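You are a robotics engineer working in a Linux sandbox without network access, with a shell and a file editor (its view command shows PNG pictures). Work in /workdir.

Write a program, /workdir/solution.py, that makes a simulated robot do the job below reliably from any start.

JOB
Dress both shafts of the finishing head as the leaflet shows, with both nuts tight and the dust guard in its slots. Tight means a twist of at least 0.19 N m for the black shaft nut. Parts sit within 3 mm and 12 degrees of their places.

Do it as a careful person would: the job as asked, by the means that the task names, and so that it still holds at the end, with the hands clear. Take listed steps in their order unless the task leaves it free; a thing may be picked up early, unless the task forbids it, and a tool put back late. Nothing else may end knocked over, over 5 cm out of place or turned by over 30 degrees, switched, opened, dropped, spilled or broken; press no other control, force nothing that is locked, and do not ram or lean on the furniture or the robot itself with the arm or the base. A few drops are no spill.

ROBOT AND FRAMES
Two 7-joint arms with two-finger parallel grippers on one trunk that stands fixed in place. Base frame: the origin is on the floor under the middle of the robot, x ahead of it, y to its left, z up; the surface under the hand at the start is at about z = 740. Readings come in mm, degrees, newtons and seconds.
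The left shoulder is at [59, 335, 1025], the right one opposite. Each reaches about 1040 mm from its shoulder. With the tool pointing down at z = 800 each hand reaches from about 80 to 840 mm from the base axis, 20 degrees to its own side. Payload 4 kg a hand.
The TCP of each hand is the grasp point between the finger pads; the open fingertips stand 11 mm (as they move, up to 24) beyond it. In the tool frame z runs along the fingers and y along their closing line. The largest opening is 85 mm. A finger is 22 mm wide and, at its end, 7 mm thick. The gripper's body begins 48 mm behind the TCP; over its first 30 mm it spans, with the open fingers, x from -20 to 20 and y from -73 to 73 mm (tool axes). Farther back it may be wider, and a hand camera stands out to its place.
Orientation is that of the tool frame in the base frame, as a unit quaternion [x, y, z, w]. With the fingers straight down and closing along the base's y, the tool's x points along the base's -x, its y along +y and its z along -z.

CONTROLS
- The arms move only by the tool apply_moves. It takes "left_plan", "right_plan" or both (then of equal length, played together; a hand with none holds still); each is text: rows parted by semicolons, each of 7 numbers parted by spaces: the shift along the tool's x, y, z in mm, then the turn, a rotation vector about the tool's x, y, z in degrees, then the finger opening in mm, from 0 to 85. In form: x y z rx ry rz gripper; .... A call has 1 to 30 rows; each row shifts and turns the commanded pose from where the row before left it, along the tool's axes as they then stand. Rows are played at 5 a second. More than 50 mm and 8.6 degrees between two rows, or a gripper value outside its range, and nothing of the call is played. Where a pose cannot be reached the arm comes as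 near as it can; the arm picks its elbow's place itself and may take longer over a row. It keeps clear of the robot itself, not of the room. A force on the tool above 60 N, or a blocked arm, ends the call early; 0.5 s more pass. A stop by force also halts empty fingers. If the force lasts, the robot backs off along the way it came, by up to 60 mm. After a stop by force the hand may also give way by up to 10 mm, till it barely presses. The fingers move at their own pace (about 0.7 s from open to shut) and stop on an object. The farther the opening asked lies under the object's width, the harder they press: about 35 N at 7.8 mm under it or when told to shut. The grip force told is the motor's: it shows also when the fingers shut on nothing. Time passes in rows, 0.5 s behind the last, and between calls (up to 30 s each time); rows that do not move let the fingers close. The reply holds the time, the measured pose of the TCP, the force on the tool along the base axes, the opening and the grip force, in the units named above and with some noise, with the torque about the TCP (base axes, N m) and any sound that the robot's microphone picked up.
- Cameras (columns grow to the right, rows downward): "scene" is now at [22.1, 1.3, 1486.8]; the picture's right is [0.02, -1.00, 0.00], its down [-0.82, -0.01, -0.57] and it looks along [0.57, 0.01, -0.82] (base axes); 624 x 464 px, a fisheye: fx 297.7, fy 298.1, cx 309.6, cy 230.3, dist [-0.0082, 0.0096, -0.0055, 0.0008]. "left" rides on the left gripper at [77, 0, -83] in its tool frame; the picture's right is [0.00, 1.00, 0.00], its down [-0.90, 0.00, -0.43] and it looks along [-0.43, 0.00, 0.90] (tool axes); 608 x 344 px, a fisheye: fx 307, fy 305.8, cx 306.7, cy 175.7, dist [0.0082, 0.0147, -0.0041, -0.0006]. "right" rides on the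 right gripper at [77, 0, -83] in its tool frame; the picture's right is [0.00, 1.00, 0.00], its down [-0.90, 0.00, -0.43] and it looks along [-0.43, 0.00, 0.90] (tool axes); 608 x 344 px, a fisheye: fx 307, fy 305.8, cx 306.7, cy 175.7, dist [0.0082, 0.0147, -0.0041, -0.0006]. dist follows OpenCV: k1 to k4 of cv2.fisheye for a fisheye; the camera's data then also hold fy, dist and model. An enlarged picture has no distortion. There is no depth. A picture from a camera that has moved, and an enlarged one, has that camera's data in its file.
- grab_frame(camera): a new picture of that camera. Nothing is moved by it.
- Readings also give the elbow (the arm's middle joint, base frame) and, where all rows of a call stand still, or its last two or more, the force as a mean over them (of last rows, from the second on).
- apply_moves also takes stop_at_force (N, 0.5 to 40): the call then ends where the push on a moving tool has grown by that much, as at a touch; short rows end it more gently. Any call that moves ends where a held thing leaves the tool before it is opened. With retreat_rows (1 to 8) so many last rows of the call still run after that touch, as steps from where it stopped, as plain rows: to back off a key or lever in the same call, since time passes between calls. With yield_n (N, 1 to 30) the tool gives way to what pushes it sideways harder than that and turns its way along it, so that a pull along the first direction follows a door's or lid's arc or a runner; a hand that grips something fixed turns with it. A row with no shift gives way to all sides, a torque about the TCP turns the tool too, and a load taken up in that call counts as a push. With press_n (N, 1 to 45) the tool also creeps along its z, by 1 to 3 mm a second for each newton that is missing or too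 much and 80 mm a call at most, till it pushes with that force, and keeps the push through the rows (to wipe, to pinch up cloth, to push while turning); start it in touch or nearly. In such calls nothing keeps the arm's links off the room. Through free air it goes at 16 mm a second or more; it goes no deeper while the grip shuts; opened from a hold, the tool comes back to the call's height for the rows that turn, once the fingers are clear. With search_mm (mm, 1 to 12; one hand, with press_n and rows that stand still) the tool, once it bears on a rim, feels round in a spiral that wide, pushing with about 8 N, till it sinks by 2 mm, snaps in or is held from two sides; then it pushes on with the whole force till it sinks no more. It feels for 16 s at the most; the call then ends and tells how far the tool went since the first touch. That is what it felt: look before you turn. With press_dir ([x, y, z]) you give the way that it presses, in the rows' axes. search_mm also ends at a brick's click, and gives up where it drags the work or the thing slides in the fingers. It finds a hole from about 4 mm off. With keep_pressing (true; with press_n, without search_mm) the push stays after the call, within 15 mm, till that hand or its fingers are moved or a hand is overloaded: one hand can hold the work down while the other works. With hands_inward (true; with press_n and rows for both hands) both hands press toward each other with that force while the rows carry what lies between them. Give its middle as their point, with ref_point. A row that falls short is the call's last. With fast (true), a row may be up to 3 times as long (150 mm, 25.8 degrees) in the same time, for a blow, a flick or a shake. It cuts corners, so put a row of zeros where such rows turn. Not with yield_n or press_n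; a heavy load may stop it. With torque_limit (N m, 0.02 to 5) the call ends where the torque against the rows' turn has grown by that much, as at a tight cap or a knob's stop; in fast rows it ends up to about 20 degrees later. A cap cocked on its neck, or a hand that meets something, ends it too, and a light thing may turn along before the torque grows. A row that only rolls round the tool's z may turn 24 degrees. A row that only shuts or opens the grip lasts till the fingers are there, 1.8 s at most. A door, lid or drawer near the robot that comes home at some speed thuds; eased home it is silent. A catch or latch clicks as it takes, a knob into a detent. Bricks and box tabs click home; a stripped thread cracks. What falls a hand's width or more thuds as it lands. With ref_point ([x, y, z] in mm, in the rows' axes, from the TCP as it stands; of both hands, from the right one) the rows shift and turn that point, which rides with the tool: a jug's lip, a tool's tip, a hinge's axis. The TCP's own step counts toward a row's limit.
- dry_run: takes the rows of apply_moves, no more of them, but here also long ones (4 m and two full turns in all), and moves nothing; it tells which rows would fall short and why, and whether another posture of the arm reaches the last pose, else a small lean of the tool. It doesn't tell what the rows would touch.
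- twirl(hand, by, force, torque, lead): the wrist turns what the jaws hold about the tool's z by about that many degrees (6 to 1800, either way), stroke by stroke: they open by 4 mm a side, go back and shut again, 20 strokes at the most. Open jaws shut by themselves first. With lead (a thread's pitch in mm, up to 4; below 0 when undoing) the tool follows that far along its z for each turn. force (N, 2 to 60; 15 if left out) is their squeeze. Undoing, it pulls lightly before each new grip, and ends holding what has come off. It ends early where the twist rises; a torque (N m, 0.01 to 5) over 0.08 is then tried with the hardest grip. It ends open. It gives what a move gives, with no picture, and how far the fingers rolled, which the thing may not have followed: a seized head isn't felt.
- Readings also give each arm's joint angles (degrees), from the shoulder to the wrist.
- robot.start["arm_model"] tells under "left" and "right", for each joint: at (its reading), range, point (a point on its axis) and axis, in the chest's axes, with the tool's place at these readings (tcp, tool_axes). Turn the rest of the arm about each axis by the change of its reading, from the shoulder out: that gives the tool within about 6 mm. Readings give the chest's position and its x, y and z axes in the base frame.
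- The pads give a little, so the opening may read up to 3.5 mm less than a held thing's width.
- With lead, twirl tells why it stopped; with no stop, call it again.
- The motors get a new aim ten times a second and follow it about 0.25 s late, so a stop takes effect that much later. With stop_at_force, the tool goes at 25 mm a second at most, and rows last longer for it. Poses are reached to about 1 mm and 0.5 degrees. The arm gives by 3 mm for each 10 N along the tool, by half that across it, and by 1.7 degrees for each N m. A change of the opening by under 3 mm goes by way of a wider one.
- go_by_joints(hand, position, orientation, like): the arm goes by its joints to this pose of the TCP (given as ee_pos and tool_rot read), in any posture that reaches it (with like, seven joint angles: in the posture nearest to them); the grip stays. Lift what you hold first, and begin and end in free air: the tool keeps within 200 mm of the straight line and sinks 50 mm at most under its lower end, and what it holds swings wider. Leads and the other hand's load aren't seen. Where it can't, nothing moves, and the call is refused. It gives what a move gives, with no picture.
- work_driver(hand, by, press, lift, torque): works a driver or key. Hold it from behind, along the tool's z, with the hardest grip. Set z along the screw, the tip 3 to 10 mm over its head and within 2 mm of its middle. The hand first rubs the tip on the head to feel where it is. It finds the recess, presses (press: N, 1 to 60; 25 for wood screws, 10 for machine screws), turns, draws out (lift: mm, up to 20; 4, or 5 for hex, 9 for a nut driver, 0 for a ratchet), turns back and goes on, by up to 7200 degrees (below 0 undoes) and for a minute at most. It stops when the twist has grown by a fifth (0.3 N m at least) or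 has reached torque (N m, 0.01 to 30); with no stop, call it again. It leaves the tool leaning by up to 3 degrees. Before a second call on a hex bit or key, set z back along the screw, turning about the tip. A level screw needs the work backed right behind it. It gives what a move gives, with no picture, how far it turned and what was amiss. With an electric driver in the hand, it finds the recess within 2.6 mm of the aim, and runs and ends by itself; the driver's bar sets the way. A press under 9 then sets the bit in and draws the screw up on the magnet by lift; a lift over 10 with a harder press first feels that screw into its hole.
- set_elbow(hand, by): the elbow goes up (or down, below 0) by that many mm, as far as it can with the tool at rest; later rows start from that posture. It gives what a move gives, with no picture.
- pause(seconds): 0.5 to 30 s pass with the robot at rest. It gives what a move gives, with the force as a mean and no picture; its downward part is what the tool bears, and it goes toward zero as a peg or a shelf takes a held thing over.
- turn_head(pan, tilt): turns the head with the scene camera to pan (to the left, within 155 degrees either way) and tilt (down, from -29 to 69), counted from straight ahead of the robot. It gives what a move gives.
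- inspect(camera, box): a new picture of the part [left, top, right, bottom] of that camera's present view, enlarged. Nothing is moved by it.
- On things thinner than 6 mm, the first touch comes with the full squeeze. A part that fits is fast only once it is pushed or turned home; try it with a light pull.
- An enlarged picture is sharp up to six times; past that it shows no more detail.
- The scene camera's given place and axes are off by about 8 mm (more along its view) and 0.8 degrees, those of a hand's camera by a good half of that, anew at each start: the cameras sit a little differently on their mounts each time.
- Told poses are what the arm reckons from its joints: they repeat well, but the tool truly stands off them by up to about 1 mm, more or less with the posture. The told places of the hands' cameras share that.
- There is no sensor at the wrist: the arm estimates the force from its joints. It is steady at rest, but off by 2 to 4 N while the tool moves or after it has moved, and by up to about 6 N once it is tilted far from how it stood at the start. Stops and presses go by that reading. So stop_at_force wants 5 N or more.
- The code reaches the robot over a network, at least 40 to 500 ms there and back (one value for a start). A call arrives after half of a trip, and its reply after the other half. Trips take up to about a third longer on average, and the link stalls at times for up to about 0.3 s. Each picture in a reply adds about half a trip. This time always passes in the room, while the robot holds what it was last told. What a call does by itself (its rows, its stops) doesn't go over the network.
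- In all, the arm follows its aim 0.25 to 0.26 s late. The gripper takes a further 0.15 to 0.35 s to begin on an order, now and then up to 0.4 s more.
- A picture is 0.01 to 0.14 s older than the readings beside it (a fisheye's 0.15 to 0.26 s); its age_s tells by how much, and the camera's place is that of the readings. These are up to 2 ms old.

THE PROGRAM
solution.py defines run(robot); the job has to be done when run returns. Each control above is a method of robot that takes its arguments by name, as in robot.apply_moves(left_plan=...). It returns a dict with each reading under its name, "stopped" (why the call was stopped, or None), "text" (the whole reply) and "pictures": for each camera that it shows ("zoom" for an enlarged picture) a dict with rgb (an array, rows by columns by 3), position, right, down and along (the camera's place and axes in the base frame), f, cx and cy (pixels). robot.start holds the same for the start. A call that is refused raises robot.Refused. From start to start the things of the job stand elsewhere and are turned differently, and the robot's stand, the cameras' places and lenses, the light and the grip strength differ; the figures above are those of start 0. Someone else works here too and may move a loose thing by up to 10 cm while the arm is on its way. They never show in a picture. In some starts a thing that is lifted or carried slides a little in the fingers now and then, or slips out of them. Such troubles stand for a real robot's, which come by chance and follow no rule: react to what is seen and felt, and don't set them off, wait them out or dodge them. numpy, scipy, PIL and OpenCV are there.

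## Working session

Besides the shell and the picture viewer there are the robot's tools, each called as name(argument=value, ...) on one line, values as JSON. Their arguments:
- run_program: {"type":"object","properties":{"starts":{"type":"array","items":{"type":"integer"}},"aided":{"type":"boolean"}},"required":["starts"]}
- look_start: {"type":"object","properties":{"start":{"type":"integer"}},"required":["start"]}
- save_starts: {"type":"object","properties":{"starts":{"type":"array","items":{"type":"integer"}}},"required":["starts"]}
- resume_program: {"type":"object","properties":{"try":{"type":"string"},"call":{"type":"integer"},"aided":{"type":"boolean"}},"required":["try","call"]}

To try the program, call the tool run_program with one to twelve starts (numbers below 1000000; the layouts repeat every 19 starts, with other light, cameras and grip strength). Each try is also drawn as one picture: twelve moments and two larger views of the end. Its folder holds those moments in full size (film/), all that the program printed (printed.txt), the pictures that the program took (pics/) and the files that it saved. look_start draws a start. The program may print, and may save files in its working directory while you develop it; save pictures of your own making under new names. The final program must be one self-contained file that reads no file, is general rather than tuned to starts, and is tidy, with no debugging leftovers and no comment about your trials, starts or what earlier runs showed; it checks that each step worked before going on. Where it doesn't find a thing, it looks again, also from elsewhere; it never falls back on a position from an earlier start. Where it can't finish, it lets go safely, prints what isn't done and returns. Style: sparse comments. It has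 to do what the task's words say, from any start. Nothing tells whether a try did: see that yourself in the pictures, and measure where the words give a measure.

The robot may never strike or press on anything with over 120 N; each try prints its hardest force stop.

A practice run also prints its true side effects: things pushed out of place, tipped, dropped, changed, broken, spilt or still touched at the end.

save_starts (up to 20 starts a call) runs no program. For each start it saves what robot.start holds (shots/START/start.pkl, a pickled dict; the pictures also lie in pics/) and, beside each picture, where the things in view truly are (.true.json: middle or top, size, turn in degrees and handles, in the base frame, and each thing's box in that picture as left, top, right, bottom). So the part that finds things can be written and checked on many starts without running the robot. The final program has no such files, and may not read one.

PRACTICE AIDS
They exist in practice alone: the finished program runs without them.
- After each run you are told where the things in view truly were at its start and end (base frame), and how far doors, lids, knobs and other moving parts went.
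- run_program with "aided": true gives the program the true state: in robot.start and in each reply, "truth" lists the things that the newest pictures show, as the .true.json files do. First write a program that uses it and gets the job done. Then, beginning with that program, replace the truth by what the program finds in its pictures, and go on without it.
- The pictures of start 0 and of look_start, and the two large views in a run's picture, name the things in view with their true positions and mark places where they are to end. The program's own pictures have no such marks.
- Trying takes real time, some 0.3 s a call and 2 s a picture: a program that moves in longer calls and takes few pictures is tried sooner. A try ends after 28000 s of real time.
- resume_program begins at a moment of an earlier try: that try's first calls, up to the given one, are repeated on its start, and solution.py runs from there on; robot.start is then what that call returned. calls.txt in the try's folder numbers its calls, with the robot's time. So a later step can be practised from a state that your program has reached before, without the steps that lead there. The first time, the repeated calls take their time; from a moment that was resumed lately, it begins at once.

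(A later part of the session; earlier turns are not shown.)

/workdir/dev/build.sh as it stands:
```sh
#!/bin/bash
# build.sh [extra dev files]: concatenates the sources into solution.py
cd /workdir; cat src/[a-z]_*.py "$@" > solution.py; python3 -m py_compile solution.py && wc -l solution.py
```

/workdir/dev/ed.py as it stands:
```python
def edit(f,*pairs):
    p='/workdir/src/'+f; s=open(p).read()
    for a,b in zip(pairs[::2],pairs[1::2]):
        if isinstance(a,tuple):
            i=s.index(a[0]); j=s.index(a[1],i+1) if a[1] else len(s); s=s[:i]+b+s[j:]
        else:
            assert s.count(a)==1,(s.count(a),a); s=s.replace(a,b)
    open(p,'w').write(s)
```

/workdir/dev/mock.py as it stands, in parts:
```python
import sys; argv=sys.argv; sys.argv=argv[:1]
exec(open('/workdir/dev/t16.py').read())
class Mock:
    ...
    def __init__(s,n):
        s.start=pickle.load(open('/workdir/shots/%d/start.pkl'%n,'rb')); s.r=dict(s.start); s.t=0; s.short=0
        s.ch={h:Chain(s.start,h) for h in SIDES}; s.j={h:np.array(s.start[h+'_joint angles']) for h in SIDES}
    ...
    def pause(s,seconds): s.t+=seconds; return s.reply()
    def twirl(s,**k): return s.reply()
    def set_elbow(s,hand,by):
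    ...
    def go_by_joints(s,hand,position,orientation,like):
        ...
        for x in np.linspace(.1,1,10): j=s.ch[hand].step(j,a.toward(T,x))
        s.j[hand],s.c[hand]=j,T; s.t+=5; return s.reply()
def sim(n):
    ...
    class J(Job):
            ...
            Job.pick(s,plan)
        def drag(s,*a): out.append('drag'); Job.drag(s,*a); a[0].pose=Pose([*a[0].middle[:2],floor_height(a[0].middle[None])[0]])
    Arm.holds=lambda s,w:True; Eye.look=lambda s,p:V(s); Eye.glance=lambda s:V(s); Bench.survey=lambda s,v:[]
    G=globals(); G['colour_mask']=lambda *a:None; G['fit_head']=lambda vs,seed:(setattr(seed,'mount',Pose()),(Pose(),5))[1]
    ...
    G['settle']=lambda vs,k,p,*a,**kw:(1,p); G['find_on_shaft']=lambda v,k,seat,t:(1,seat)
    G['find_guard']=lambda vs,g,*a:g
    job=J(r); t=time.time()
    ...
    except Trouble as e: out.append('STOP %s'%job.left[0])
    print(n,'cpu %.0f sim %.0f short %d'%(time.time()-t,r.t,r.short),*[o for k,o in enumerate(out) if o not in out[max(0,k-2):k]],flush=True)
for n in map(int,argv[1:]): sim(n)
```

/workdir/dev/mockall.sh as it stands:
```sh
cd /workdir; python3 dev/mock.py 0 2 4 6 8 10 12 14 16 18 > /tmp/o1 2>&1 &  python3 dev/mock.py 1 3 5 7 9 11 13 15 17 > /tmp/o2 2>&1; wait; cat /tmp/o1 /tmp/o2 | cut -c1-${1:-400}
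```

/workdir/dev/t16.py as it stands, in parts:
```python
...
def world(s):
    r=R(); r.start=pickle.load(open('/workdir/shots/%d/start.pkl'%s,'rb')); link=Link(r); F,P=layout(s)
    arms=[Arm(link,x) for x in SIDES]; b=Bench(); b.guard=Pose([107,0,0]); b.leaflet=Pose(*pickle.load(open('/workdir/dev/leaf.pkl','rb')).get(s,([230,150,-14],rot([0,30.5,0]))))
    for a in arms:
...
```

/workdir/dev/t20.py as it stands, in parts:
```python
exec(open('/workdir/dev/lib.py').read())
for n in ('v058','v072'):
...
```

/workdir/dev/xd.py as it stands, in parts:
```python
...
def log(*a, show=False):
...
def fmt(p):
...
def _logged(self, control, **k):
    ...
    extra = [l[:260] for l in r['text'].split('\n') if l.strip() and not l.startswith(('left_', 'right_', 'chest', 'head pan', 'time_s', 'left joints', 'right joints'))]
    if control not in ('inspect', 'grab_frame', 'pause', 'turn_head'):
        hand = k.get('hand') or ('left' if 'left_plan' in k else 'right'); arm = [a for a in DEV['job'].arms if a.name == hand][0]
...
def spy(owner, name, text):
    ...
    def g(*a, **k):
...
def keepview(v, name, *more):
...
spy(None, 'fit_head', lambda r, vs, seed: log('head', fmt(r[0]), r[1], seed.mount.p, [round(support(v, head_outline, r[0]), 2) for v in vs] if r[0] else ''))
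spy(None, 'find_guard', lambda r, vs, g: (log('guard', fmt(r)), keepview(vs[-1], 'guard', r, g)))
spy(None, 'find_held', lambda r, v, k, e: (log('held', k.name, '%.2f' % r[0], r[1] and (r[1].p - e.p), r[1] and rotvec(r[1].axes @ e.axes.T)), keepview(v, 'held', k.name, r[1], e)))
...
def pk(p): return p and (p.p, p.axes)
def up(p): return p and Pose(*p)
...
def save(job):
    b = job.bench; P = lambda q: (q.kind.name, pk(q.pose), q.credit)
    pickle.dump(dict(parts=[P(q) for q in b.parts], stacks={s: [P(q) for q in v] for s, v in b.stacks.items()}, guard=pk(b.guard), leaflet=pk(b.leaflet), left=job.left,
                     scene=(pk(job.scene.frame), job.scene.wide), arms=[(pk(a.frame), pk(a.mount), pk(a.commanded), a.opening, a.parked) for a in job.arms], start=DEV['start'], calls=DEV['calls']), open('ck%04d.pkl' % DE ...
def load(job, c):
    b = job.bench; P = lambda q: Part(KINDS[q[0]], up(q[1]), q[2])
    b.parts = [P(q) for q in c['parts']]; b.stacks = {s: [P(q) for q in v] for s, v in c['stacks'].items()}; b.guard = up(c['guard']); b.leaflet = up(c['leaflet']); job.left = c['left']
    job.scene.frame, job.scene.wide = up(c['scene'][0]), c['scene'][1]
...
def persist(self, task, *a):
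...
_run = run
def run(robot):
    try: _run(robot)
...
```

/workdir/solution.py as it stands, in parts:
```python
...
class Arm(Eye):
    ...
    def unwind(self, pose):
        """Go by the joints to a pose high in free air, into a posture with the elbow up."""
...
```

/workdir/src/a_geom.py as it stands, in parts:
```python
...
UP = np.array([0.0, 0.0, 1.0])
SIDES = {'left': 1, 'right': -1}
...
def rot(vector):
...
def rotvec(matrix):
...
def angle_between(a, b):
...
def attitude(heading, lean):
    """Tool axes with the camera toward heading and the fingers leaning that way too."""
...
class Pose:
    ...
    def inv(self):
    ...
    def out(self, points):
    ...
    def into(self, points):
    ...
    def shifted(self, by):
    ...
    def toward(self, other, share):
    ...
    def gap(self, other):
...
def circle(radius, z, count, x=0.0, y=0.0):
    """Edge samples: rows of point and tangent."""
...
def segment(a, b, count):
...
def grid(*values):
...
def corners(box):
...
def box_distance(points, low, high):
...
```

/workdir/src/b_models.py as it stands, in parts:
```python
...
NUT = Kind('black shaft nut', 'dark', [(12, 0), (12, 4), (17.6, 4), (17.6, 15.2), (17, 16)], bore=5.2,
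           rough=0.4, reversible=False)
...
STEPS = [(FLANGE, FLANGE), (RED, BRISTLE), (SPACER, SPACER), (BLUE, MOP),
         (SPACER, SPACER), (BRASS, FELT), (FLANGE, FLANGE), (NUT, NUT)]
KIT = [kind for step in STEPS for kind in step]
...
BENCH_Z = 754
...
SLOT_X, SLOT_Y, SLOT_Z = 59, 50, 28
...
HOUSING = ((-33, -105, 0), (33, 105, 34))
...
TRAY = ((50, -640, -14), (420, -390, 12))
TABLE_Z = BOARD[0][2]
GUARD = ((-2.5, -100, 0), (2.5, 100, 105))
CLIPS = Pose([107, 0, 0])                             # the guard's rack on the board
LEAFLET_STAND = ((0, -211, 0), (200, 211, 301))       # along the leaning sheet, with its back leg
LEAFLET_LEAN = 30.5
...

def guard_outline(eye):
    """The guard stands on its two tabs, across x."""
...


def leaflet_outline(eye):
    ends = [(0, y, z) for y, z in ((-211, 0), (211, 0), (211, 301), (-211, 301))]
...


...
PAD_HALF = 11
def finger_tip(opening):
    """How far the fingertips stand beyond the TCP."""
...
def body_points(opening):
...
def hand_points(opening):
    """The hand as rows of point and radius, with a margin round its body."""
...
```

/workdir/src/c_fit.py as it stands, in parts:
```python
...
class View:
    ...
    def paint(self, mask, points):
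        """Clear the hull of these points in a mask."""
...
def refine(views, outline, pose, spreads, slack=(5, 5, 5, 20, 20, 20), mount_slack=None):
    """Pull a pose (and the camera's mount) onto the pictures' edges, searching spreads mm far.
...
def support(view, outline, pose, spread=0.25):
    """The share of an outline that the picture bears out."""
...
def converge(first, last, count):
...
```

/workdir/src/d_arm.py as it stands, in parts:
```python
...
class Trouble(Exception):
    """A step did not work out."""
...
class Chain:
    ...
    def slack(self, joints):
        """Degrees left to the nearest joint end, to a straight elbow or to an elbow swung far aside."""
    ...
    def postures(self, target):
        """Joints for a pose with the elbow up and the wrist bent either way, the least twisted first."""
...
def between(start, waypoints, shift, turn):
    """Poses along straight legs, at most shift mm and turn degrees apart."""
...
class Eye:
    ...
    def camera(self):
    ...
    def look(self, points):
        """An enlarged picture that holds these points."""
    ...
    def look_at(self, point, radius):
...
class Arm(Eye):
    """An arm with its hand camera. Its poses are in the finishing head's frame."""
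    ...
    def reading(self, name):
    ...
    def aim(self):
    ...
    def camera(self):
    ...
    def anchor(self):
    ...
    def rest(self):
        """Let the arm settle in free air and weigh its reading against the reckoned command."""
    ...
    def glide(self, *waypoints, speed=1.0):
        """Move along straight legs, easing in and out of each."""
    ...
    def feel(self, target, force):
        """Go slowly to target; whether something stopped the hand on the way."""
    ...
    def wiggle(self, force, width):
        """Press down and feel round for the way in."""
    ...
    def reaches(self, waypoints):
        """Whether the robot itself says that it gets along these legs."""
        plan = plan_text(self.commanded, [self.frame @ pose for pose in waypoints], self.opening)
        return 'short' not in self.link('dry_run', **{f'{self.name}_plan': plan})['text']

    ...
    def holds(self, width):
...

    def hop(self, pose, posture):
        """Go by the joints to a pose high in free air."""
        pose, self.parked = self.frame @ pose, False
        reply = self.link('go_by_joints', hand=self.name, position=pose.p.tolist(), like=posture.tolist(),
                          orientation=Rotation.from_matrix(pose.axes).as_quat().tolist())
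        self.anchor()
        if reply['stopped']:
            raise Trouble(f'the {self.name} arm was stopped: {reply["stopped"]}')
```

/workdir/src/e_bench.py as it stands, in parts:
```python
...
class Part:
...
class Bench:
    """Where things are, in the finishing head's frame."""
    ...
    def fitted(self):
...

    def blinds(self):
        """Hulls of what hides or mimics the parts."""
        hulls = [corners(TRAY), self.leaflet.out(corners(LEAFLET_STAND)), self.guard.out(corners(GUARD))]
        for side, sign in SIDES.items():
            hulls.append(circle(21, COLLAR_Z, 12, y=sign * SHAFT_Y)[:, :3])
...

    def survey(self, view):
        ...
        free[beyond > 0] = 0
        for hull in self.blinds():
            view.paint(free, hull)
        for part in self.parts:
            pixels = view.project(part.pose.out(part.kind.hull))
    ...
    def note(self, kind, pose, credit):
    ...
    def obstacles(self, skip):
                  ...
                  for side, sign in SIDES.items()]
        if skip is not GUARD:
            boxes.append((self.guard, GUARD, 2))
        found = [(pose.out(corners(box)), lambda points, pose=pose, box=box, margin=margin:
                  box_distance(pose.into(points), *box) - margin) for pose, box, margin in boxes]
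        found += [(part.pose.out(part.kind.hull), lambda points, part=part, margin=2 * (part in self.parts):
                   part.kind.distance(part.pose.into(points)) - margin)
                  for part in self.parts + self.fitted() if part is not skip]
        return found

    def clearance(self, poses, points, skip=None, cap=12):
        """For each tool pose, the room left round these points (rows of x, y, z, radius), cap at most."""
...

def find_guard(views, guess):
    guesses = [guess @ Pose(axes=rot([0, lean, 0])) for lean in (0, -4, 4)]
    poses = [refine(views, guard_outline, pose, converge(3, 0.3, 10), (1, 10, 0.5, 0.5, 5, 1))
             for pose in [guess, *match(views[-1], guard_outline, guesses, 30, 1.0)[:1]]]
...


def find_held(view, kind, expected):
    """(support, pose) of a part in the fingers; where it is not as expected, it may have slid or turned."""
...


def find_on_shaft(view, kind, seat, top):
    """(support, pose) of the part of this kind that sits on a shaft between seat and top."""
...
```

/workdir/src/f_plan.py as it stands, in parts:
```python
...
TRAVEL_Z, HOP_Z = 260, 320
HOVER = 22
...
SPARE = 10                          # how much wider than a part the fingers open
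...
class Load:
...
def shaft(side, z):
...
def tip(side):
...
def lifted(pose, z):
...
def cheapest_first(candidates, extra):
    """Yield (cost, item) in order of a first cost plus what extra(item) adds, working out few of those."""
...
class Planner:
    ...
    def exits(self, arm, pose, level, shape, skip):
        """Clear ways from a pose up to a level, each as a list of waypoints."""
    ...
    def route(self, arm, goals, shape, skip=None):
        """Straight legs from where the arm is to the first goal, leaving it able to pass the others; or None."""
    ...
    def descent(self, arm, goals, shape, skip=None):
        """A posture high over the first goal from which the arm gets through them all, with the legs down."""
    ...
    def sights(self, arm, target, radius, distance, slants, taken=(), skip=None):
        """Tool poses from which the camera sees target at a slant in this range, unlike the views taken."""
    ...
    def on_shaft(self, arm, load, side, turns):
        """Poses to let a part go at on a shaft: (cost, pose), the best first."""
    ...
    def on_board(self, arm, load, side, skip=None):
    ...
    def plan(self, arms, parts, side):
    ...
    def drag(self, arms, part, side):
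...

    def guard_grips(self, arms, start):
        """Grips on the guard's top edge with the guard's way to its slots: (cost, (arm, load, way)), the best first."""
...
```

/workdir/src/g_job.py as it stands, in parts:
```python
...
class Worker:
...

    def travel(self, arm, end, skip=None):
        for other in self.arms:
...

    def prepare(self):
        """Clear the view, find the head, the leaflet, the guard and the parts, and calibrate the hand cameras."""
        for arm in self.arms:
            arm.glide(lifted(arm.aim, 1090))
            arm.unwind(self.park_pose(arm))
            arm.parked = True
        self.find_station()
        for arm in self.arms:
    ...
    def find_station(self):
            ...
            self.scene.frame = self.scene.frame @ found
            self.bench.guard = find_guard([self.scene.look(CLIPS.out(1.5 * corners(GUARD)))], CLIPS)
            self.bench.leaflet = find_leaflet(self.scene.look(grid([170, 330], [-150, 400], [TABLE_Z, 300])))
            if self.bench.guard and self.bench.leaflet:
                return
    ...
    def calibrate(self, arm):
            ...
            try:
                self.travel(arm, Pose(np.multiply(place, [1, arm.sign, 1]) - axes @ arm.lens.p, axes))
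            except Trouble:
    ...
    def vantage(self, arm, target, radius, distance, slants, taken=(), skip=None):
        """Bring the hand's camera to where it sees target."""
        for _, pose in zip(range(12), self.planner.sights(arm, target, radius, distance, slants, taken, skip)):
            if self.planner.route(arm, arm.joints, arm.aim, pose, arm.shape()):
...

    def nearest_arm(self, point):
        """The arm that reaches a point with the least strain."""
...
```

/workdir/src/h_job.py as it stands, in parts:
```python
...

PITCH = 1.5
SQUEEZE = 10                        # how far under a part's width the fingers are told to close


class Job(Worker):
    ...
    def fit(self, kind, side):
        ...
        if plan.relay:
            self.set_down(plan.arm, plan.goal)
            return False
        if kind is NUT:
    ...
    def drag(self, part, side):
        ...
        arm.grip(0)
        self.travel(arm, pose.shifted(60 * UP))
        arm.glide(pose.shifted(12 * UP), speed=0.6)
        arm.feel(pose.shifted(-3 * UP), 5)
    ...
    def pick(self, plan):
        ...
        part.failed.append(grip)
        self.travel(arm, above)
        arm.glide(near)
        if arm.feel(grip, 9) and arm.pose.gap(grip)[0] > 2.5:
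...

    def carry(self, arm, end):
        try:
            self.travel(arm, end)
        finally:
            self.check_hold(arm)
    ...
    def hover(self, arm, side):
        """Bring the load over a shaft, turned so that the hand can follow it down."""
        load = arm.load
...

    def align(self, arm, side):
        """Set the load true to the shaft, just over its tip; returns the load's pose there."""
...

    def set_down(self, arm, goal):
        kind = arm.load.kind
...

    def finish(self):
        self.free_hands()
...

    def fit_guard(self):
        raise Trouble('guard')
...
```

```bash
cd /workdir; cat > /tmp/e2.py <<'EOF'
exec(open('/workdir/dev/ed.py').read())
edit('b_models.py',
'''GUARD = ((-2.5, -100, 0), (2.5, 100, 105))
CLIPS = Pose([107, 0, 0])                             # the guard's rack on the board
''','''CLIPS, SLOTS = Pose([107, 0, 0]), Pose([SLOT_X, 0, 9])      # the guard in its rack, and where it belongs
''',
('def guard_outline(eye):','def leaflet_outline'),'''class Guard:
    """The dust guard, standing on its two tabs across x."""
    name, height, grip_radius = 'dust guard', 104.5, 2.2
    box = (-2.5, -100, 0), (2.5, 100, height)
    hull, middle = corners(box), np.mean(box, 0)

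    def distance(self, points):
        return box_distance(points, *self.box)

    def outline(self, eye):
        near = 2.5 * np.sign(eye[0])
        edges = [segment((x, -92, self.height), (x, 92, self.height), 30) for x in (-2.5, 2.5)]
        edges += [segment((near, a, 19), (near, b, 19), 8) for a, b in ((-92, -60), (-40, 40), (60, 92))]
        for sign in (1, -1):
            faces = (near, -near) if sign * eye[1] > 100 else (near,)
            edges += [segment((x, sign * 100, 27), (x, sign * 100, 96), 20) for x in faces]
            edges += [segment((near, sign * y, 3), (near, sign * y, 18), 4) for y in (42, 58)]
        edges = np.vstack(edges)
        return np.c_[edges, np.full(len(edges), 0.2)]


GUARD = Guard()


''')
edit('e_bench.py',
'''    def blinds(self):
        """Hulls of what hides or mimics the parts."""
        hulls = [corners(TRAY), self.leaflet.out(corners(LEAFLET_STAND)), self.guard.out(corners(GUARD))]
        for side''','''    def shaft_hulls(self):
        """Hulls of the shafts and of what is on them."""
        hulls = []
        for side''',
'''            view.paint(free, hull)
        for part in self.parts:''','''            view.paint(free, hull)
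        for part in self.parts:''',
'''        for hull in self.blinds():
''','''        for hull in [corners(TRAY), self.leaflet.out(corners(LEAFLET_STAND)), self.guard.pose.out(GUARD.hull),
                     *self.shaft_hulls()]:
''',
'''        if skip is not GUARD:
            boxes.append((self.guard, GUARD, 2))
''','',
'''margin=2 * (part in self.parts):
                   part.kind.distance(part.pose.into(points)) - margin)
                  for part in self.parts + self.fitted() if part is not skip]''','''margin=margin:
                   part.kind.distance(part.pose.into(points)) - margin)
                  for parts, margin in ((self.parts + [self.guard], 2), (self.fitted(), 0))
                  for part in parts if part is not skip]''',
('def find_guard(','def find_held'),'''def find_guard(view, guess, slack):
    """The guard's pose near a guess, or None; slack is as for refine."""
    guesses = [guess.shifted([0, y, z]) @ Pose(axes=rot([turn, 0, 0])) for y, z, turn in
               grid([0, -5, 5], [0, -5, 5, 10], [0, -3, 3]) if abs(z) <= slack[2] and abs(turn) <= slack[3]]
    poses = [refine([view], GUARD.outline, pose, converge(3, 0.3, 10), slack) for pose in guesses]
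    best = max(poses, key=lambda pose: support(view, GUARD.outline, pose))
    return best if support(view, GUARD.outline, best) > 0.45 else None


''')
edit('f_plan.py',
('    def guard_grips(',None),'''    def guard_plans(self, arms):
        """Grips on the guard's top edge: (cost, (arm, load, the tool's way through to the slots)), the best first."""
        guard, candidates = self.bench.guard, []
        for arm in arms:
            for lean, along, tilt in grid(range(-20, 71, 10), range(-85, 86, 17), [0, 3]):
                axes = attitude(90 * -arm.sign, lean)
                ends = grid([-PAD_HALF, PAD_HALF], [0], [finger_tip(0)]) @ axes.T
                grip = Pose([0, along, GUARD.height - 22 - ends[:, 2].min()], axes)
                start = Pose(guard.pose.p, rot([0, -tilt, 0]))
                way = [start.shifted(40 * start.z), start, start.shifted(20 * start.z), lifted(SLOTS, SLOT_Z + 10), SLOTS]
                way = [pose @ grip for pose in way]
                cost = max(map(arm.strain, way)) + abs(along) / 20 + abs(lean) / 40 + tilt / 2
                candidates.append((cost, (arm, Load(GUARD, grip.inv()), way)))

        def crowding(item):
            _, load, way = item
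            poses = between(way[0], [*way[1:], way[-1].shifted(40 * UP)], 12, 9)
            room = self.bench.clearance(poses, hand_points(2 * GUARD.grip_radius + SPARE), guard, 8).min()
            body = body_points(2 * GUARD.grip_radius)
            room = min(room, (GUARD.distance(load.held.into(body[:, :3])) - body[:, 3]).min())
            return (8 - room) / 3 if room > 0.5 else np.inf

        return cheapest_first(candidates, crowding)
''')
edit('g_job.py',
('    def travel(self','    def prepare('),'''    def travel(self, arm, ways, skip=None):
        """Bring the hand to the start of one of these ways, in a posture that serves for the rest of it."""
        for other in self.arms:
            if other is not arm:
                self.park(other)
        ways, shape = list(islice(ways, 10)), arm.shape()
        for way in ways[:3]:
            legs = self.planner.route(arm, way, shape, skip)
            if legs and arm.reaches(legs + way[1:]):
                return self.arrive(arm, legs)
        for way in ways:
            if descent := self.planner.descent(arm, way, shape, skip):
                posture, legs = descent
                self.rise(arm)
                arm.hop(legs[0], posture)
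                return self.arrive(arm, legs[1:])
        raise Trouble(f'the {arm.name} arm finds no clear way')

    @staticmethod
    def arrive(arm, legs):
        reply = arm.glide(*legs, speed=0.7 if arm.load else 1)
        arm.rest()
        if reply['stopped'] or arm.pose.gap(legs[-1])[0] > 8:
            raise Trouble(f'the {arm.name} arm did not arrive: {reply["stopped"]}')

    def rise(self, arm):
        if arm.aim.p[2] < HOP_Z - 5:
            ways = filter(arm.reaches, self.planner.exits(arm, arm.aim, HOP_Z, arm.shape(), None))
            arm.glide(*next(ways, [lifted(arm.aim, HOP_Z)]), speed=0.7 if arm.load else 1)

    def park(self, arm):
        if not arm.parked:
            self.rise(arm)
            pose = Pose([430, arm.sign * 720, BENCH_Z + HOP_Z + 10], attitude(arm.sign * 45, 25))
            arm.hop(arm.frame.inv() @ pose, arm.chain.postures(pose)[0])
            arm.parked = True

''',
'''            arm.glide(lifted(arm.aim, 1090))
            arm.unwind(self.park_pose(arm))
            arm.parked = True
''','''            arm.glide(lifted(arm.aim, BENCH_Z + HOP_Z + 10))
            self.park(arm)
''',
'''            self.bench.guard = find_guard([self.scene.look(CLIPS.out(1.5 * corners(GUARD)))], CLIPS)
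''','''            guard = find_guard(self.scene.look(CLIPS.out(1.5 * GUARD.hull)), CLIPS, (1, 10, 0.5, 0.5, 5, 1))
            self.bench.guard = Part(GUARD, guard)
''','''            if self.bench.guard and self.bench.leaflet:''','''            if guard and self.bench.leaflet:''',
'''self.travel(arm, Pose(np.multiply(place, [1, arm.sign, 1]) - axes @ arm.lens.p, axes))''',
'''self.travel(arm, [[Pose(np.multiply(place, [1, arm.sign, 1]) - axes @ arm.lens.p, axes)]])''',
('''        for _, pose in zip(range(12), self.planner.sights''','    def nearest_arm'),'''        self.travel(arm, ([pose] for pose in self.planner.sights(arm, target, radius, distance, slants, taken, skip)))

''')
edit('h_job.py',
'''        self.travel(arm, pose.shifted(60 * UP))
''','''        self.travel(arm, [[pose.shifted(60 * UP), pose, pose.shifted(pull)]])
''',
'''        self.travel(arm, above)
''','''        self.travel(arm, [plan.approach])
''',
'''    def carry(self, arm, end):
        try:
            self.travel(arm, end)
''','''    def carry(self, arm, goals, height):
        """Bring the load to this height over one of goals, so that the hand can follow it down."""
        grip = arm.load.held.inv()
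        try:
            self.travel(arm, ([lifted(goal, height) @ grip, goal @ grip] for goal in goals))
''',
('''        """Bring the load over a shaft, turned''','    def align'),'''        turns = range(0, 360, 10 if arm.load.kind.bore else 90)
        self.carry(arm, (goal for _, goal in self.planner.on_shaft(arm, arm.load, side, turns)), tip(side) + HOVER)

''',
'''            self.set_down(plan.arm, plan.goal)
''','''            self.set_down(plan.arm, side)
''',
('    def set_down(','    def finish('),'''    def set_down(self, arm, side):
        """Put the load on a free patch of the board."""
        kind = arm.load.kind
        self.carry(arm, (goal for _, goal in self.planner.on_board(arm, arm.load, side)), 50)
        arm.glide(arm.aim.shifted(-35 * UP), speed=0.6)
        arm.feel(arm.aim.shifted(-16 * UP), 7)
        self.bench.note(kind, arm.pose @ arm.load.held, 0.5)
        arm.grip(2 * kind.grip_radius + SPARE)
        arm.load = None
        arm.glide(arm.aim.shifted(60 * UP))

    def free_hands(self):
        """Put down what a hand still holds."""
        for arm in self.arms:
            if arm.load and arm.load.kind is GUARD:
                self.stand_guard(arm, CLIPS)
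            elif arm.load:
                self.set_down(arm, 'left' if arm.pose.p[1] > 0 else 'right')

''',
('    def fit_guard(self):','def run('),'''    def see_guard(self, guess, slack, arm=None):
        """Find the guard in the scene camera, past the shafts and the hand that holds it."""
        view = self.scene.look(guess.out(GUARD.middle + 1.3 * (GUARD.hull - GUARD.middle)))
        for hull in self.bench.shaft_hulls() + [corners(HOUSING)]:
            view.paint(view.open, hull)
        for *point, radius in hand_points(arm.opening) if arm else []:
            view.paint(view.open, arm.pose.out(point) + (radius + 5) * circle(1, 0, 8)[:, :3] @ view.camera.axes.T)
        return find_guard(view, guess, slack)

    def fit_guard(self):
        """Move the guard from where it stands to its slots; whether it was found there."""
        for arm in self.arms:
            self.park(arm)
        guard = self.bench.guard
        for guess in (guard.pose, SLOTS, CLIPS):
            if pose := self.see_guard(guess, (0.5, 10, 10, 3, 3, 0.5)):
                guard.pose = pose
                break
        else:
            raise Trouble('the dust guard is not to be seen')
        if np.linalg.norm(guard.pose.out(GUARD.hull) - SLOTS.out(GUARD.hull), axis=1)[:4].max() < 3:
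            return True
        self.stand_guard(self.take_guard(), SLOTS)
        return False

    def take_guard(self):
        hand = hand_points(GUARD_OPENING)
        for _, (arm, load, way) in islice(self.planner.guard_plans(self.arms), 25):
            if self.planner.descent(arm, way, hand):
                break
        else:
            raise Trouble('the dust guard is out of reach')
        arm.opening = GUARD_OPENING
        self.travel(arm, [way])
        if arm.feel(way[1], 7) and arm.pose.gap(way[1])[0] > 3:
            arm.glide(way[0])
            raise Trouble('the fingers met something on the way to the dust guard')
        arm.grip(0)
        if arm.reading('width') < 1:
            arm.grip(GUARD_OPENING)
            arm.glide(way[0])
            raise Trouble('the fingers missed the dust guard')
        arm.load = load
        arm.glide(way[2], speed=0.2)
        return arm

    def stand_guard(self, arm, place):
        """Lower the held guard with its tabs into the slots or the clips, and let go."""
        def level():
            return (arm.pose @ arm.load.held).p[2]

        for _ in range(4):
            arm.glide(lifted(place, SLOT_Z + 10) @ arm.load.held.inv(), speed=0.3)
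            arm.rest()
            if seen := self.see_guard(arm.pose @ arm.load.held, (0.3, 10, 5, 3, 0.2, 0.2), arm):
                arm.load = Load(GUARD, arm.pose.inv() @ seen)
            arm.glide(lifted(place, SLOT_Z + 6) @ arm.load.held.inv(), speed=0.3)
            if arm.feel(place.shifted(-UP) @ arm.load.held.inv(), 6) and level() > place.p[2] + 3:
                arm.wiggle(8, 3)
            if level() < place.p[2] + 3:
                break
        else:
            raise Trouble('the dust guard does not go into its slots')
        arm.grip(2 * GUARD.grip_radius + SPARE)
        arm.load, self.bench.guard.pose = None, place
        arm.glide(arm.aim.shifted(40 * UP), speed=0.5)


''',
'''PITCH = 1.5
''','''PITCH = 1.5
GUARD_OPENING = 28
''')
EOF
python3 /tmp/e2.py
python3 - <<'EOF'
import re
for f in ('dev/xd.py','dev/t16.py','dev/mock.py','dev/lib.py'):
    s=open('/workdir/'+f).read()
    s=s.replace("b.guard=Pose([107,0,0])","b.guard=Part(GUARD,Pose([107,0,0]))").replace('guard_outline','GUARD.outline')
    s=s.replace("spy(None, 'find_guard', lambda r, vs, g: (log('guard', fmt(r)), keepview(vs[-1], 'guard', r, g)))","spy(None, 'find_guard', lambda r, v, g, sl: (log('guard', r and r.p, r and rotvec(r.axes), 'guess', g.p, r and round(support(v, GUARD.outline, r), 2)), keepview(v, 'guard', r, g)))")
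    s=s.replace("guard=pk(b.guard)","guard=pk(b.guard.pose)").replace("b.guard = up(c['guard'])","b.guard = Part(GUARD, up(c['guard']))")
    s=s.replace("    if control not in ('inspect', 'grab_frame', 'pause', 'turn_head'):","    if control == 'dry_run': log('    dry', r['text'][:300].replace('\\n', ' | '))\n    elif control not in ('inspect', 'grab_frame', 'pause', 'turn_head'):")
    s=s.replace("G['find_guard']=lambda vs,g,*a:g","J.see_guard=lambda s,g,*a:g")
    s=s.replace("    def twirl(s,**k)","    def dry_run(s,**k): return {'text':''}\n    def twirl(s,**k)")
    s=s.replace("s.j[hand],s.c[hand]=j,T; s.t+=5","s.j[hand],s.c[hand]=j,T; s.t+=8; s.hops+=abs(position[1])<715").replace("s.short=0","s.short=s.hops=0").replace("short %d'%(time.time()-t,r.t,r.short)","short %d hops %d'%(time.time()-t,r.t,r.short,r.hops)")
    s=s.replace("        def drag(s,*a)","        def stand_guard(s,arm,place): out.append('guard %s lean %.0f y %.0f'%(arm.name,angle_between(arm.load.held.z,-UP),arm.load.held.inv().p[1])); Job.stand_guard(s,arm,place)\n        def drag(s,*a)")
    s=s.replace("    Arm.holds=lambda","    r.r['left_width']=r.r['right_width']=5\n    Arm.holds=lambda")
    open('/workdir/'+f,'w').write(s)
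EOF
(timeout 200 python3 dev/mock.py 0 & timeout 200 python3 dev/mock.py 5; wait) 2>&1 | cut -c1-600
```

```text
0 cpu 44 sim 865 short 0 hops 7 drag relay-dark guard right lean 10 y 0
5 cpu 50 sim 891 short 0 hops 11 [travel<calibrate<prepare: right arm finds no clear way] guard right lean 0 y 0
```

```bash
cd /workdir; cat > dev/x4.py <<'EOF'

def work(self):
    self.prepare()
    Bench.wanted = lambda s, k: KIT.count(k) - (k is NUT) * sum(p.kind is k for p in s.fitted())
    for step in STEPS[:-1]:
        for side, kind in zip(SIDES, step): self.bench.stacks[side].append(Part(kind, shaft(side, self.bench.seat(side))))
    self.left = self.left[14:]
    arm = self.arms[0]
    r = self.link('dry_run', left_plan='0 0 2000 0 0 0 85'); log({k: v for k, v in r.items() if k != 'pictures'})
    r = self.link('dry_run', left_plan='0 0 20 0 0 0 85'); log({k: v for k, v in r.items() if k != 'pictures'})
    for side in SIDES: self.persist(self.fit, NUT, side)
    self.persist(self.fit_guard)
Job.work = work
def screw_on(self, arm, side):
    self.hover(arm, side)
    start = self.align(arm, side)
    arm.feel(start.shifted(-16 * UP) @ arm.load.held.inv(), 5)
    log('nut at', fmt(arm.pose @ arm.load.held), 'tip', tip(side))
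    for by in (360, 720, 1800, 1800, 1800):
        r = self.link('twirl', hand=arm.name, by=by, force=15, torque=0.3, lead=PITCH)
        log({k: v for k, v in r.items() if k not in ('pictures', 'text') and not k.startswith(('left', 'right', 'chest', 'head'))}, arm.reading('ft_torque'))
        arm.anchor()
        seat = shaft(side, self.bench.seat(side))
        v = arm.look_at(seat.p + 14 * UP, 40); find_on_shaft(v, NUT, seat.shifted(-6 * UP), tip(side))
    arm.load = None
    arm.opening = 60
    arm.glide(arm.aim.shifted(60 * UP))
Job.screw_on = screw_on
def check_seat(self, arm, kind, side): self.bench.stacks[side].append(Part(kind, shaft(side, self.bench.seat(side))))
Job.check_seat = check_seat
EOF
sed -i 's/l\[:260\]/l[:420]/' dev/xd.py; bash dev/build.sh dev/xd.py dev/x4.py
```

```text
1997 solution.py
```

run_program(starts=[3,7], aided=true)

```text
start 3: the program ran to its end; ended at 113 s after 72 calls; force stops 0; side effects: none; picture: runs/018_start3/film.png
truly, at the start (base frame, mm): steel flange middle [339.0, 34.0, 753.0], turned 121.0 degrees; red scouring drum middle [527.0, 301.0, 770.0], turned 55.0 degrees; orange spacer middle [417.0, 151.0, 760.0], turned 71.0 degrees; blue scouring drum middle [336.0, 296.0, 764.0], turned -49.0 degrees; orange spacer middle [512.0, -295.0, 760.0], turned 21.0 degrees; brass edge burnisher middle [509.0, 206.0, 763.0], turned -97.0 degrees; steel flange middle [339.0, 111.0, 753.0], turned -156.0 degrees; steel flange middle [503.0, 138.0, 758.0], turned -178.0 degrees; black bristle wheel middle [606.0, -326.0, 770.0], turned 1.0 degrees; orange spacer middle [460.0, -384.0, 760.0], turned 109.0 degrees; white cloth mop middle [350.0, -379.0, 768.0], turned -10.0 degrees;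 orange spacer middle [517.0, -418.0, 746.0], turned 110.0 degrees; green felt wheel middle [419.0, -249.0, 768.0], turned 136.0 degrees; steel flange middle [427.0, 256.0, 758.0], turned -121.0 degrees; yellow dust guard middle [622.0, -30.0, 806.0], turned -90.0 degrees; black shaft nut middle [332.0, 209.0, 748.0], turned 49.0 degrees
truly, at the end (base frame, mm): steel flange middle [339.0, 34.0, 753.0], turned 121.0 degrees; red scouring drum middle [527.0, 301.0, 770.0], turned 55.0 degrees; orange spacer middle [417.0, 151.0, 760.0], turned 71.0 degrees; blue scouring drum middle [336.0, 296.0, 764.0], turned -49.0 degrees; orange spacer middle [512.0, -295.0, 760.0], turned 21.0 degrees; brass edge burnisher middle [509.0, 206.0, 763.0], turned -97.0 degrees; steel flange middle [339.0, 111.0, 753.0], turned -156.0 degrees; steel flange middle [503.0, 138.0, 758.0], turned -178.0 degrees; black bristle wheel middle [606.0, -326.0, 770.0], turned 1.0 degrees; orange spacer middle [460.0, -384.0, 760.0], turned 109.0 degrees; white cloth mop middle [350.0, -379.0, 768.0], turned -10.0 degrees; orange spacer middle [517.0, -418.0, 746.0], turned 110.0 degrees; green felt wheel middle [419.0, -249.0, 768.0], turned 136.0 degrees; steel flange middle [427.0, 256.0, 758.0], turned -121.0 degrees; yellow dust guard middle [622.0, -30.0, 806.0], turned -90.0 degrees; black shaft nut middle [332.0, 209.0, 748.0], turned 49.0 degrees
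[72 106s cpu13 p21] TROUBLE dry_run was refused: 2000.0 is not a number from -1500 to 1500
Stopped because dry_run was refused: 2000.0 is not a number from -1500 to 1500.
Not done: the black shaft nut on the left shaft; the black shaft nut on the right shaft; the dust guard in its slots.
[72 106s cpu13 p21] end

start 7: the program ran to its end; ended at 121 s after 71 calls; force stops 0; side effects: none; picture: runs/018_start7/film.png
truly, at the start (base frame, mm): steel flange middle [470.0, 74.0, 758.0], turned 77.0 degrees; red scouring drum middle [642.0, 304.0, 770.0], turned 161.0 degrees; orange spacer middle [551.0, -224.0, 760.0], turned -180.0 degrees; blue scouring drum middle [391.0, 281.0, 766.0], turned 170.0 degrees; orange spacer middle [369.0, -150.0, 746.0], turned 152.0 degrees; brass edge burnisher middle [555.0, 306.0, 763.0], turned 25.0 degrees; steel flange middle [493.0, 169.0, 758.0], turned 66.0 degrees; steel flange middle [387.0, 156.0, 752.0], turned 173.0 degrees; black bristle wheel middle [639.0, -343.0, 770.0], turned 179.0 degrees; orange spacer middle [522.0, -397.0, 756.0], turned -20.0 degrees; white cloth mop middle [418.0, -397.0, 768.0], turned -166.0 degrees; orange spacer middle [699.0, -223.0, 760.0], turned -54.0 degrees; green felt wheel middle [460.0, -210.0, 768.0], turned -55.0 degrees; steel flange middle [681.0, 156.0, 758.0], turned -10.0 degrees; yellow dust guard middle [672.0, -30.0, 806.0], turned -90.0 degrees; black shaft nut middle [584.0, 193.0, 762.0], turned -122.0 degrees
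truly, at the end (base frame, mm): steel flange middle [470.0, 74.0, 758.0], turned 77.0 degrees; red scouring drum middle [642.0, 304.0, 770.0], turned 161.0 degrees; orange spacer middle [551.0, -224.0, 760.0], turned -180.0 degrees; blue scouring drum middle [391.0, 281.0, 766.0], turned 170.0 degrees; orange spacer middle [369.0, -150.0, 746.0], turned 152.0 degrees; brass edge burnisher middle [555.0, 306.0, 763.0], turned 25.0 degrees; steel flange middle [493.0, 169.0, 758.0], turned 66.0 degrees; steel flange middle [387.0, 156.0, 752.0], turned 173.0 degrees; black bristle wheel middle [639.0, -343.0, 770.0], turned 179.0 degrees; orange spacer middle [522.0, -397.0, 756.0], turned -20.0 degrees; white cloth mop middle [418.0, -397.0, 768.0], turned -166.0 degrees; orange spacer middle [699.0, -223.0, 760.0], turned -54.0 degrees; green felt wheel middle [460.0, -210.0, 768.0], turned -55.0 degrees; steel flange middle [681.0, 156.0, 758.0], turned -10.0 degrees; yellow dust guard middle [672.0, -30.0, 806.0], turned -90.0 degrees; black shaft nut middle [584.0, 193.0, 762.0], turned -122.0 degrees
[38 56s cpu2 p12] TROUBLE go_by_joints was refused: it found no way there; nothing moved
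[71 108s cpu16 p21] TROUBLE dry_run was refused: 2000.0 is not a number from -1500 to 1500
Stopped because dry_run was refused: 2000.0 is not a number from -1500 to 1500.
Not done: the black shaft nut on the left shaft; the black shaft nut on the right shaft; the dust guard in its slots.
[71 108s cpu16 p21] end
```

```bash
cd /workdir; sed -n 1,70p runs/018_start7/log.txt | cut -c1-260
```

```text
[1 1s cpu1 p0]     apply_moves l  [ 509.6  189.7 1084.3] F [-1.8  0.1  1.8] w 85.3 0.0 j [-11  29 -50  71  22  89 145] 
[2 9s cpu1 p0]     go_by_joints l  [ 429.7  719.7 1084.3] F [-2.8  1.4  3. ] w 85.3 0.0 j [-46  14   2  89  -2  52   3] 
[3 10s cpu1 p0]     apply_moves r  [ 500.6 -211.4 1084.3] F [ 1.1 -1.9 -0.3] w 85.3 0.0 j [-18  29 -56  74  24  89 145] 
[4 18s cpu1 p0]     go_by_joints r  [ 429.9 -720.  1083.9] F [-0.4 -1.1 -1.1] w 85.3 0.0 j [-46  14   2  89  -2  52   3] 
[12 21s cpu1 p6] guard [106.8  -0.   -0.6] [0.1 0.6 0.1] guess [107.   0.   0.] 0.89
[14 21s cpu1 p7]     dry every row is in reach
[15 28s cpu1 p7]     apply_moves l  [-26.3  30.4 215.6] F [-1.8 -0.4  2.3] w 85.3 0.1 j [ 32  25 -18 108  70  32 -92] 
[18 29s cpu1 p8]     dry every row is in reach
[19 31s cpu1 p8]     apply_moves l  [-126.3   94.8  245. ] F [-0.1  0.1  2.2] w 85.3 0.0 j [-16  23 -66 108  35  46 -30] 
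[22 32s cpu1 p9]     dry every row is in reach
[23 34s cpu1 p9]     apply_moves l  [-126.6   95.4  320.2] F [-2.2  0.8  0.3] w 85.3 0.0 j [-23  20 -74  98  27  58 -23] 
[24 40s cpu1 p9]     go_by_joints l  [ -2.1   5.8 320. ] F [-0.7  0.3  0.5] w 85.3 0.1 j [ 14  26  -7  84 -38  52  74] 
[25 42s cpu1 p9]     apply_moves l  [ -2.3   5.1 216.4] F [-0.2  0.5  2.5] w 85.3 0.1 j [ 11  33 -12  93 -44  38  87] 
[28 43s cpu1 p10]     dry every row is in reach
[29 46s cpu1 p10]     apply_moves l  [-22.   64.6 228.8] F [0.1 1.7 1.1] w 85.3 0.1 j [  9  39 -10  72 -25  72 102] 
[32 47s cpu2 p11]     dry every row is in reach
[33 52s cpu2 p11]     apply_moves l  [-50.8 -14.7 219.1] F [-0.2  0.5  2.6] w 85.3 0.0 j [  1  37 -56 124 -48 -41  57] 
[35 53s cpu2 p12] head [ -3.  -11.5   9.9] tilt 0.0 yaw 0 5 [2.  0.4 6.5] [0.79, 0.8, 0.88, 0.79, 0.82]
[36 53s cpu2 p12]     dry every row is in reach
[37 56s cpu2 p12]     apply_moves l  [-47.2  -2.2 320.9] F [-2.4  0.4  1.8] w 85.3 0.1 j [  1  17 -48 114 -83 -18  85] 
[38 56s cpu2 p12] TROUBLE go_by_joints was refused: it found no way there; nothing moved
[39 61s cpu2 p12]     go_by_joints l  [-133.7  750.5  330.1] F [-2.6  0.6  1.8] w 85.3 0.1 j [-46  14   2  89  -2  53   4] 
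[40 61s cpu2 p12]     dry every row is in reach
[41 65s cpu2 p12]     apply_moves r  [-128.3  -93.5  245.5] F [-2.3  0.4 -0.5] w 85.3 0.1 j [ -3  12 -38 111  12  40  -9] 
[44 66s cpu3 p13]     dry every row is in reach
[45 69s cpu3 p13]     apply_moves r  [ -1.8  -6.8 217.7] F [-1.7  0.8 -1.1] w 85.3 0.0 j [-20  44 -59  96  14  29  41] 
[48 70s cpu3 p14]     dry every row is in reach
[49 72s cpu3 p14]     apply_moves r  [ -1.9  -6.2 320.9] F [-1.1  1.   1.1] w 85.3 0.1 j [-23  38 -65  86  10  44  39] 
[50 76s cpu3 p14]     go_by_joints r  [-22.8 -64.3 321. ] F [-1.9  1.1 -0.2] w 85.3 0.0 j [  7  33  -7  65 -26  84  97] 
[51 77s cpu3 p14]     apply_moves r  [-22.1 -64.9 229.1] F [-0.8  0.1  0.9] w 85.3 0.0 j [  6  37  -8  76 -27  72 104] 
[54 78s cpu3 p15]     dry every row is in reach
[55 80s cpu3 p15]     apply_moves r  [-22.5 -64.4 319.9] F [-1.2  1.7  0.5] w 85.3 0.0 j [  6  33  -9  66 -26  84  97] 
[56 86s cpu3 p15]     go_by_joints r  [-50.2  11.8 320. ] F [-2.4  2.1 -2.9] w 85.3 0.0 j [ 43   9   6 120 -44  -6  40] 
[57 88s cpu3 p15]     apply_moves r  [-49.9  12.3 219.1] F [-2.6  0.4 -1.6] w 85.3 0.0 j [ 26  23 -15 129 -22 -29  20] 
[60 89s cpu3 p16]     dry every row is in reach
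[61 93s cpu3 p16]     apply_moves r  [-25.6  27.8 229.7] F [-0.8  0.1 -0.1] w 85.3 0.1 j [  48   33   -2   82 -145  -57   95] 
[63 94s cpu4 p17] head [ -3.3 -12.    9.9] tilt 0.0 yaw 0 5 [ 0.6 -0.1 -7.9] [0.83, 0.87, 0.79, 0.74, 0.83]
[64 94s cpu4 p17]     dry every row is in reach
[65 97s cpu4 p17]     apply_moves r  [-21.   40.6 319.9] F [-0.7 -2.8 -1.6] w 85.3 0.0 j [  47   29   -3   70 -149  -71  104] 
[66 108s cpu4 p17]     go_by_joints r  [-135.  -689.8  330.6] F [-0.5 -2.4  0. ] w 85.3 0.1 j [-46  14   1  89  -2  52   3] 
[70 108s cpu16 p21] survey blue[-173  312   11]0.81 red[ 77 334  16]0.86 brass[-10 337   9]0.79 steel[-178  187   -1]0.70 steel[116 186   5]0.58 steel[-72 200   5]0.66 steel[-95 104   5]0.66 dark[ 19 224   8]0.78 green[-105 -180   14]0.82 dark[-152  -37    8]0
[71 108s cpu16 p21] TROUBLE dry_run was refused: 2000.0 is not a number from -1500 to 1500
[71 108s cpu16 p21] end
```

```bash
cd /workdir; cat > /tmp/e3.py <<'EOF'
exec(open('/workdir/dev/ed.py').read())
edit('d_arm.py',
"""        return 'short' not in self.link""","""        return 'every row is in reach' in self.link""",
('    def hop(self',None),'''    def hop(self, pose, posture):
        """Go by the joints to a pose high in free air; from nearer by if the robot finds no way."""
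        target, self.parked = self.frame @ pose, False
        for tries_left in range(5, -1, -1):
            try:
                reply = self.link('go_by_joints', hand=self.name, position=target.p.tolist(), like=posture.tolist(),
                                  orientation=Rotation.from_matrix(target.axes).as_quat().tolist())
                break
            except Trouble:
                if not tries_left:
                    raise
                nearer = self.aim.toward(pose, 0.25)
                if tries_left % 2 == 0 and self.reaches([nearer]):
                    self.glide(nearer)
        self.anchor()
        if reply['stopped']:
            raise Trouble(f'the {self.name} arm was stopped: {reply["stopped"]}')
''')
EOF
python3 /tmp/e3.py; sed -i "s/0 0 2000 0 0 0 85/0 0 1400 0 0 0 85/" dev/x4.py; sed -i "s/return {'text':''}/return {'text':'every row is in reach'}/" dev/mock.py; bash dev/build.sh dev/xd.py dev/x4.py
```

```text
2006 solution.py
```

run_program(starts=[2,7], aided=true)

```text
start 2: the program ran to its end; ended at 894 s after 279 calls; force stops 0; side effects: none; picture: runs/019_start2/film.png
truly, at the start (base frame, mm): steel flange middle [423.0, 64.0, 744.0], turned -41.0 degrees; red scouring drum middle [686.0, 303.0, 770.0], turned 103.0 degrees; orange spacer middle [515.0, -92.0, 760.0], turned 93.0 degrees; blue scouring drum middle [426.0, 251.0, 756.0], turned -13.0 degrees; orange spacer middle [632.0, -418.0, 746.0], turned -13.0 degrees; brass edge burnisher middle [603.0, 305.0, 763.0], turned 75.0 degrees; steel flange middle [508.0, 108.0, 758.0], turned -73.0 degrees; steel flange middle [524.0, 199.0, 758.0], turned -24.0 degrees; black bristle wheel middle [769.0, -320.0, 767.0], turned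 76.0 degrees; orange spacer middle [589.0, -232.0, 760.0], turned 162.0 degrees; white cloth mop middle [510.0, -359.0, 769.0], turned -57.0 degrees; orange spacer middle [737.0, -195.0, 760.0], turned -70.0 degrees; green felt wheel middle [463.0, -197.0, 768.0], turned 176.0 degrees; steel flange middle [516.0, 10.0, 758.0], turned -135.0 degrees; yellow dust guard middle [722.0, -30.0, 806.0], turned -90.0 degrees; black shaft nut middle [442.0, -108.0, 752.0], turned -99.0 degrees
truly, at the end (base frame, mm): steel flange middle [423.0, 64.0, 744.0], turned -41.0 degrees; red scouring drum middle [686.0, 303.0, 770.0], turned 103.0 degrees; orange spacer middle [515.0, -92.0, 760.0], turned 93.0 degrees; blue scouring drum middle [426.0, 251.0, 756.0], turned -13.0 degrees; orange spacer middle [632.0, -418.0, 746.0], turned -13.0 degrees; brass edge burnisher middle [603.0, 305.0, 763.0], turned 75.0 degrees; steel flange middle [508.0, 108.0, 758.0], turned -73.0 degrees; steel flange middle [524.0, 199.0, 758.0], turned -24.0 degrees; black bristle wheel middle [769.0, -320.0, 767.0], turned 75.0 degrees; orange spacer middle [589.0, -232.0, 760.0], turned 162.0 degrees; white cloth mop middle [510.0, -359.0, 769.0], turned -57.0 degrees; orange spacer middle [737.0, -195.0, 760.0], turned -70.0 degrees; green felt wheel middle [463.0, -197.0, 768.0], turned 176.0 degrees; steel flange middle [516.0, 10.0, 758.0], turned -135.0 degrees; yellow dust guard middle [674.0, -29.0, 816.0], turned -90.0 degrees; black shaft nut middle [615.0, -98.0, 935.0], turned 136.0 degrees
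The finishing head is dressed.
[279 894s cpu42 p53] end

start 7: the program ran to its end; ended at 404 s after 162 calls; force stops 0; side effects: none; picture: runs/019_start7/film.png
truly, at the start (base frame, mm): steel flange middle [470.0, 74.0, 758.0], turned 77.0 degrees; red scouring drum middle [642.0, 304.0, 770.0], turned 161.0 degrees; orange spacer middle [551.0, -224.0, 760.0], turned -180.0 degrees; blue scouring drum middle [391.0, 281.0, 766.0], turned 170.0 degrees; orange spacer middle [369.0, -150.0, 746.0], turned 152.0 degrees; brass edge burnisher middle [555.0, 306.0, 763.0], turned 25.0 degrees; steel flange middle [493.0, 169.0, 758.0], turned 66.0 degrees; steel flange middle [387.0, 156.0, 752.0], turned 173.0 degrees; black bristle wheel middle [639.0, -343.0, 770.0], turned 179.0 degrees; orange spacer middle [522.0, -397.0, 756.0], turned -20.0 degrees; white cloth mop middle [418.0, -397.0, 768.0], turned -166.0 degrees; orange spacer middle [699.0, -223.0, 760.0], turned -54.0 degrees; green felt wheel middle [460.0, -210.0, 768.0], turned -55.0 degrees; steel flange middle [681.0, 156.0, 758.0], turned -10.0 degrees; yellow dust guard middle [672.0, -30.0, 806.0], turned -90.0 degrees; black shaft nut middle [584.0, 193.0, 762.0], turned -122.0 degrees
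truly, at the end (base frame, mm): steel flange middle [470.0, 74.0, 758.0], turned 77.0 degrees; red scouring drum middle [642.0, 304.0, 770.0], turned 161.0 degrees; orange spacer middle [551.0, -224.0, 760.0], turned -180.0 degrees; blue scouring drum middle [391.0, 281.0, 766.0], turned 170.0 degrees; orange spacer middle [369.0, -150.0, 746.0], turned 152.0 degrees; brass edge burnisher middle [555.0, 306.0, 763.0], turned 25.0 degrees; steel flange middle [493.0, 169.0, 758.0], turned 66.0 degrees; steel flange middle [387.0, 156.0, 752.0], turned 173.0 degrees; black bristle wheel middle [639.0, -343.0, 770.0], turned 179.0 degrees; orange spacer middle [522.0, -397.0, 756.0], turned -20.0 degrees; white cloth mop middle [418.0, -398.0, 767.0], turned -166.0 degrees; orange spacer middle [699.0, -223.0, 760.0], turned -54.0 degrees; green felt wheel middle [460.0, -210.0, 768.0], turned -55.0 degrees; steel flange middle [681.0, 156.0, 758.0], turned -10.0 degrees; yellow dust guard middle [626.0, -25.0, 816.0], turned -90.0 degrees; black shaft nut middle [653.0, -25.0, 762.0], turned 91.0 degrees
The finishing head is dressed.
[162 403s cpu26 p40] end
```

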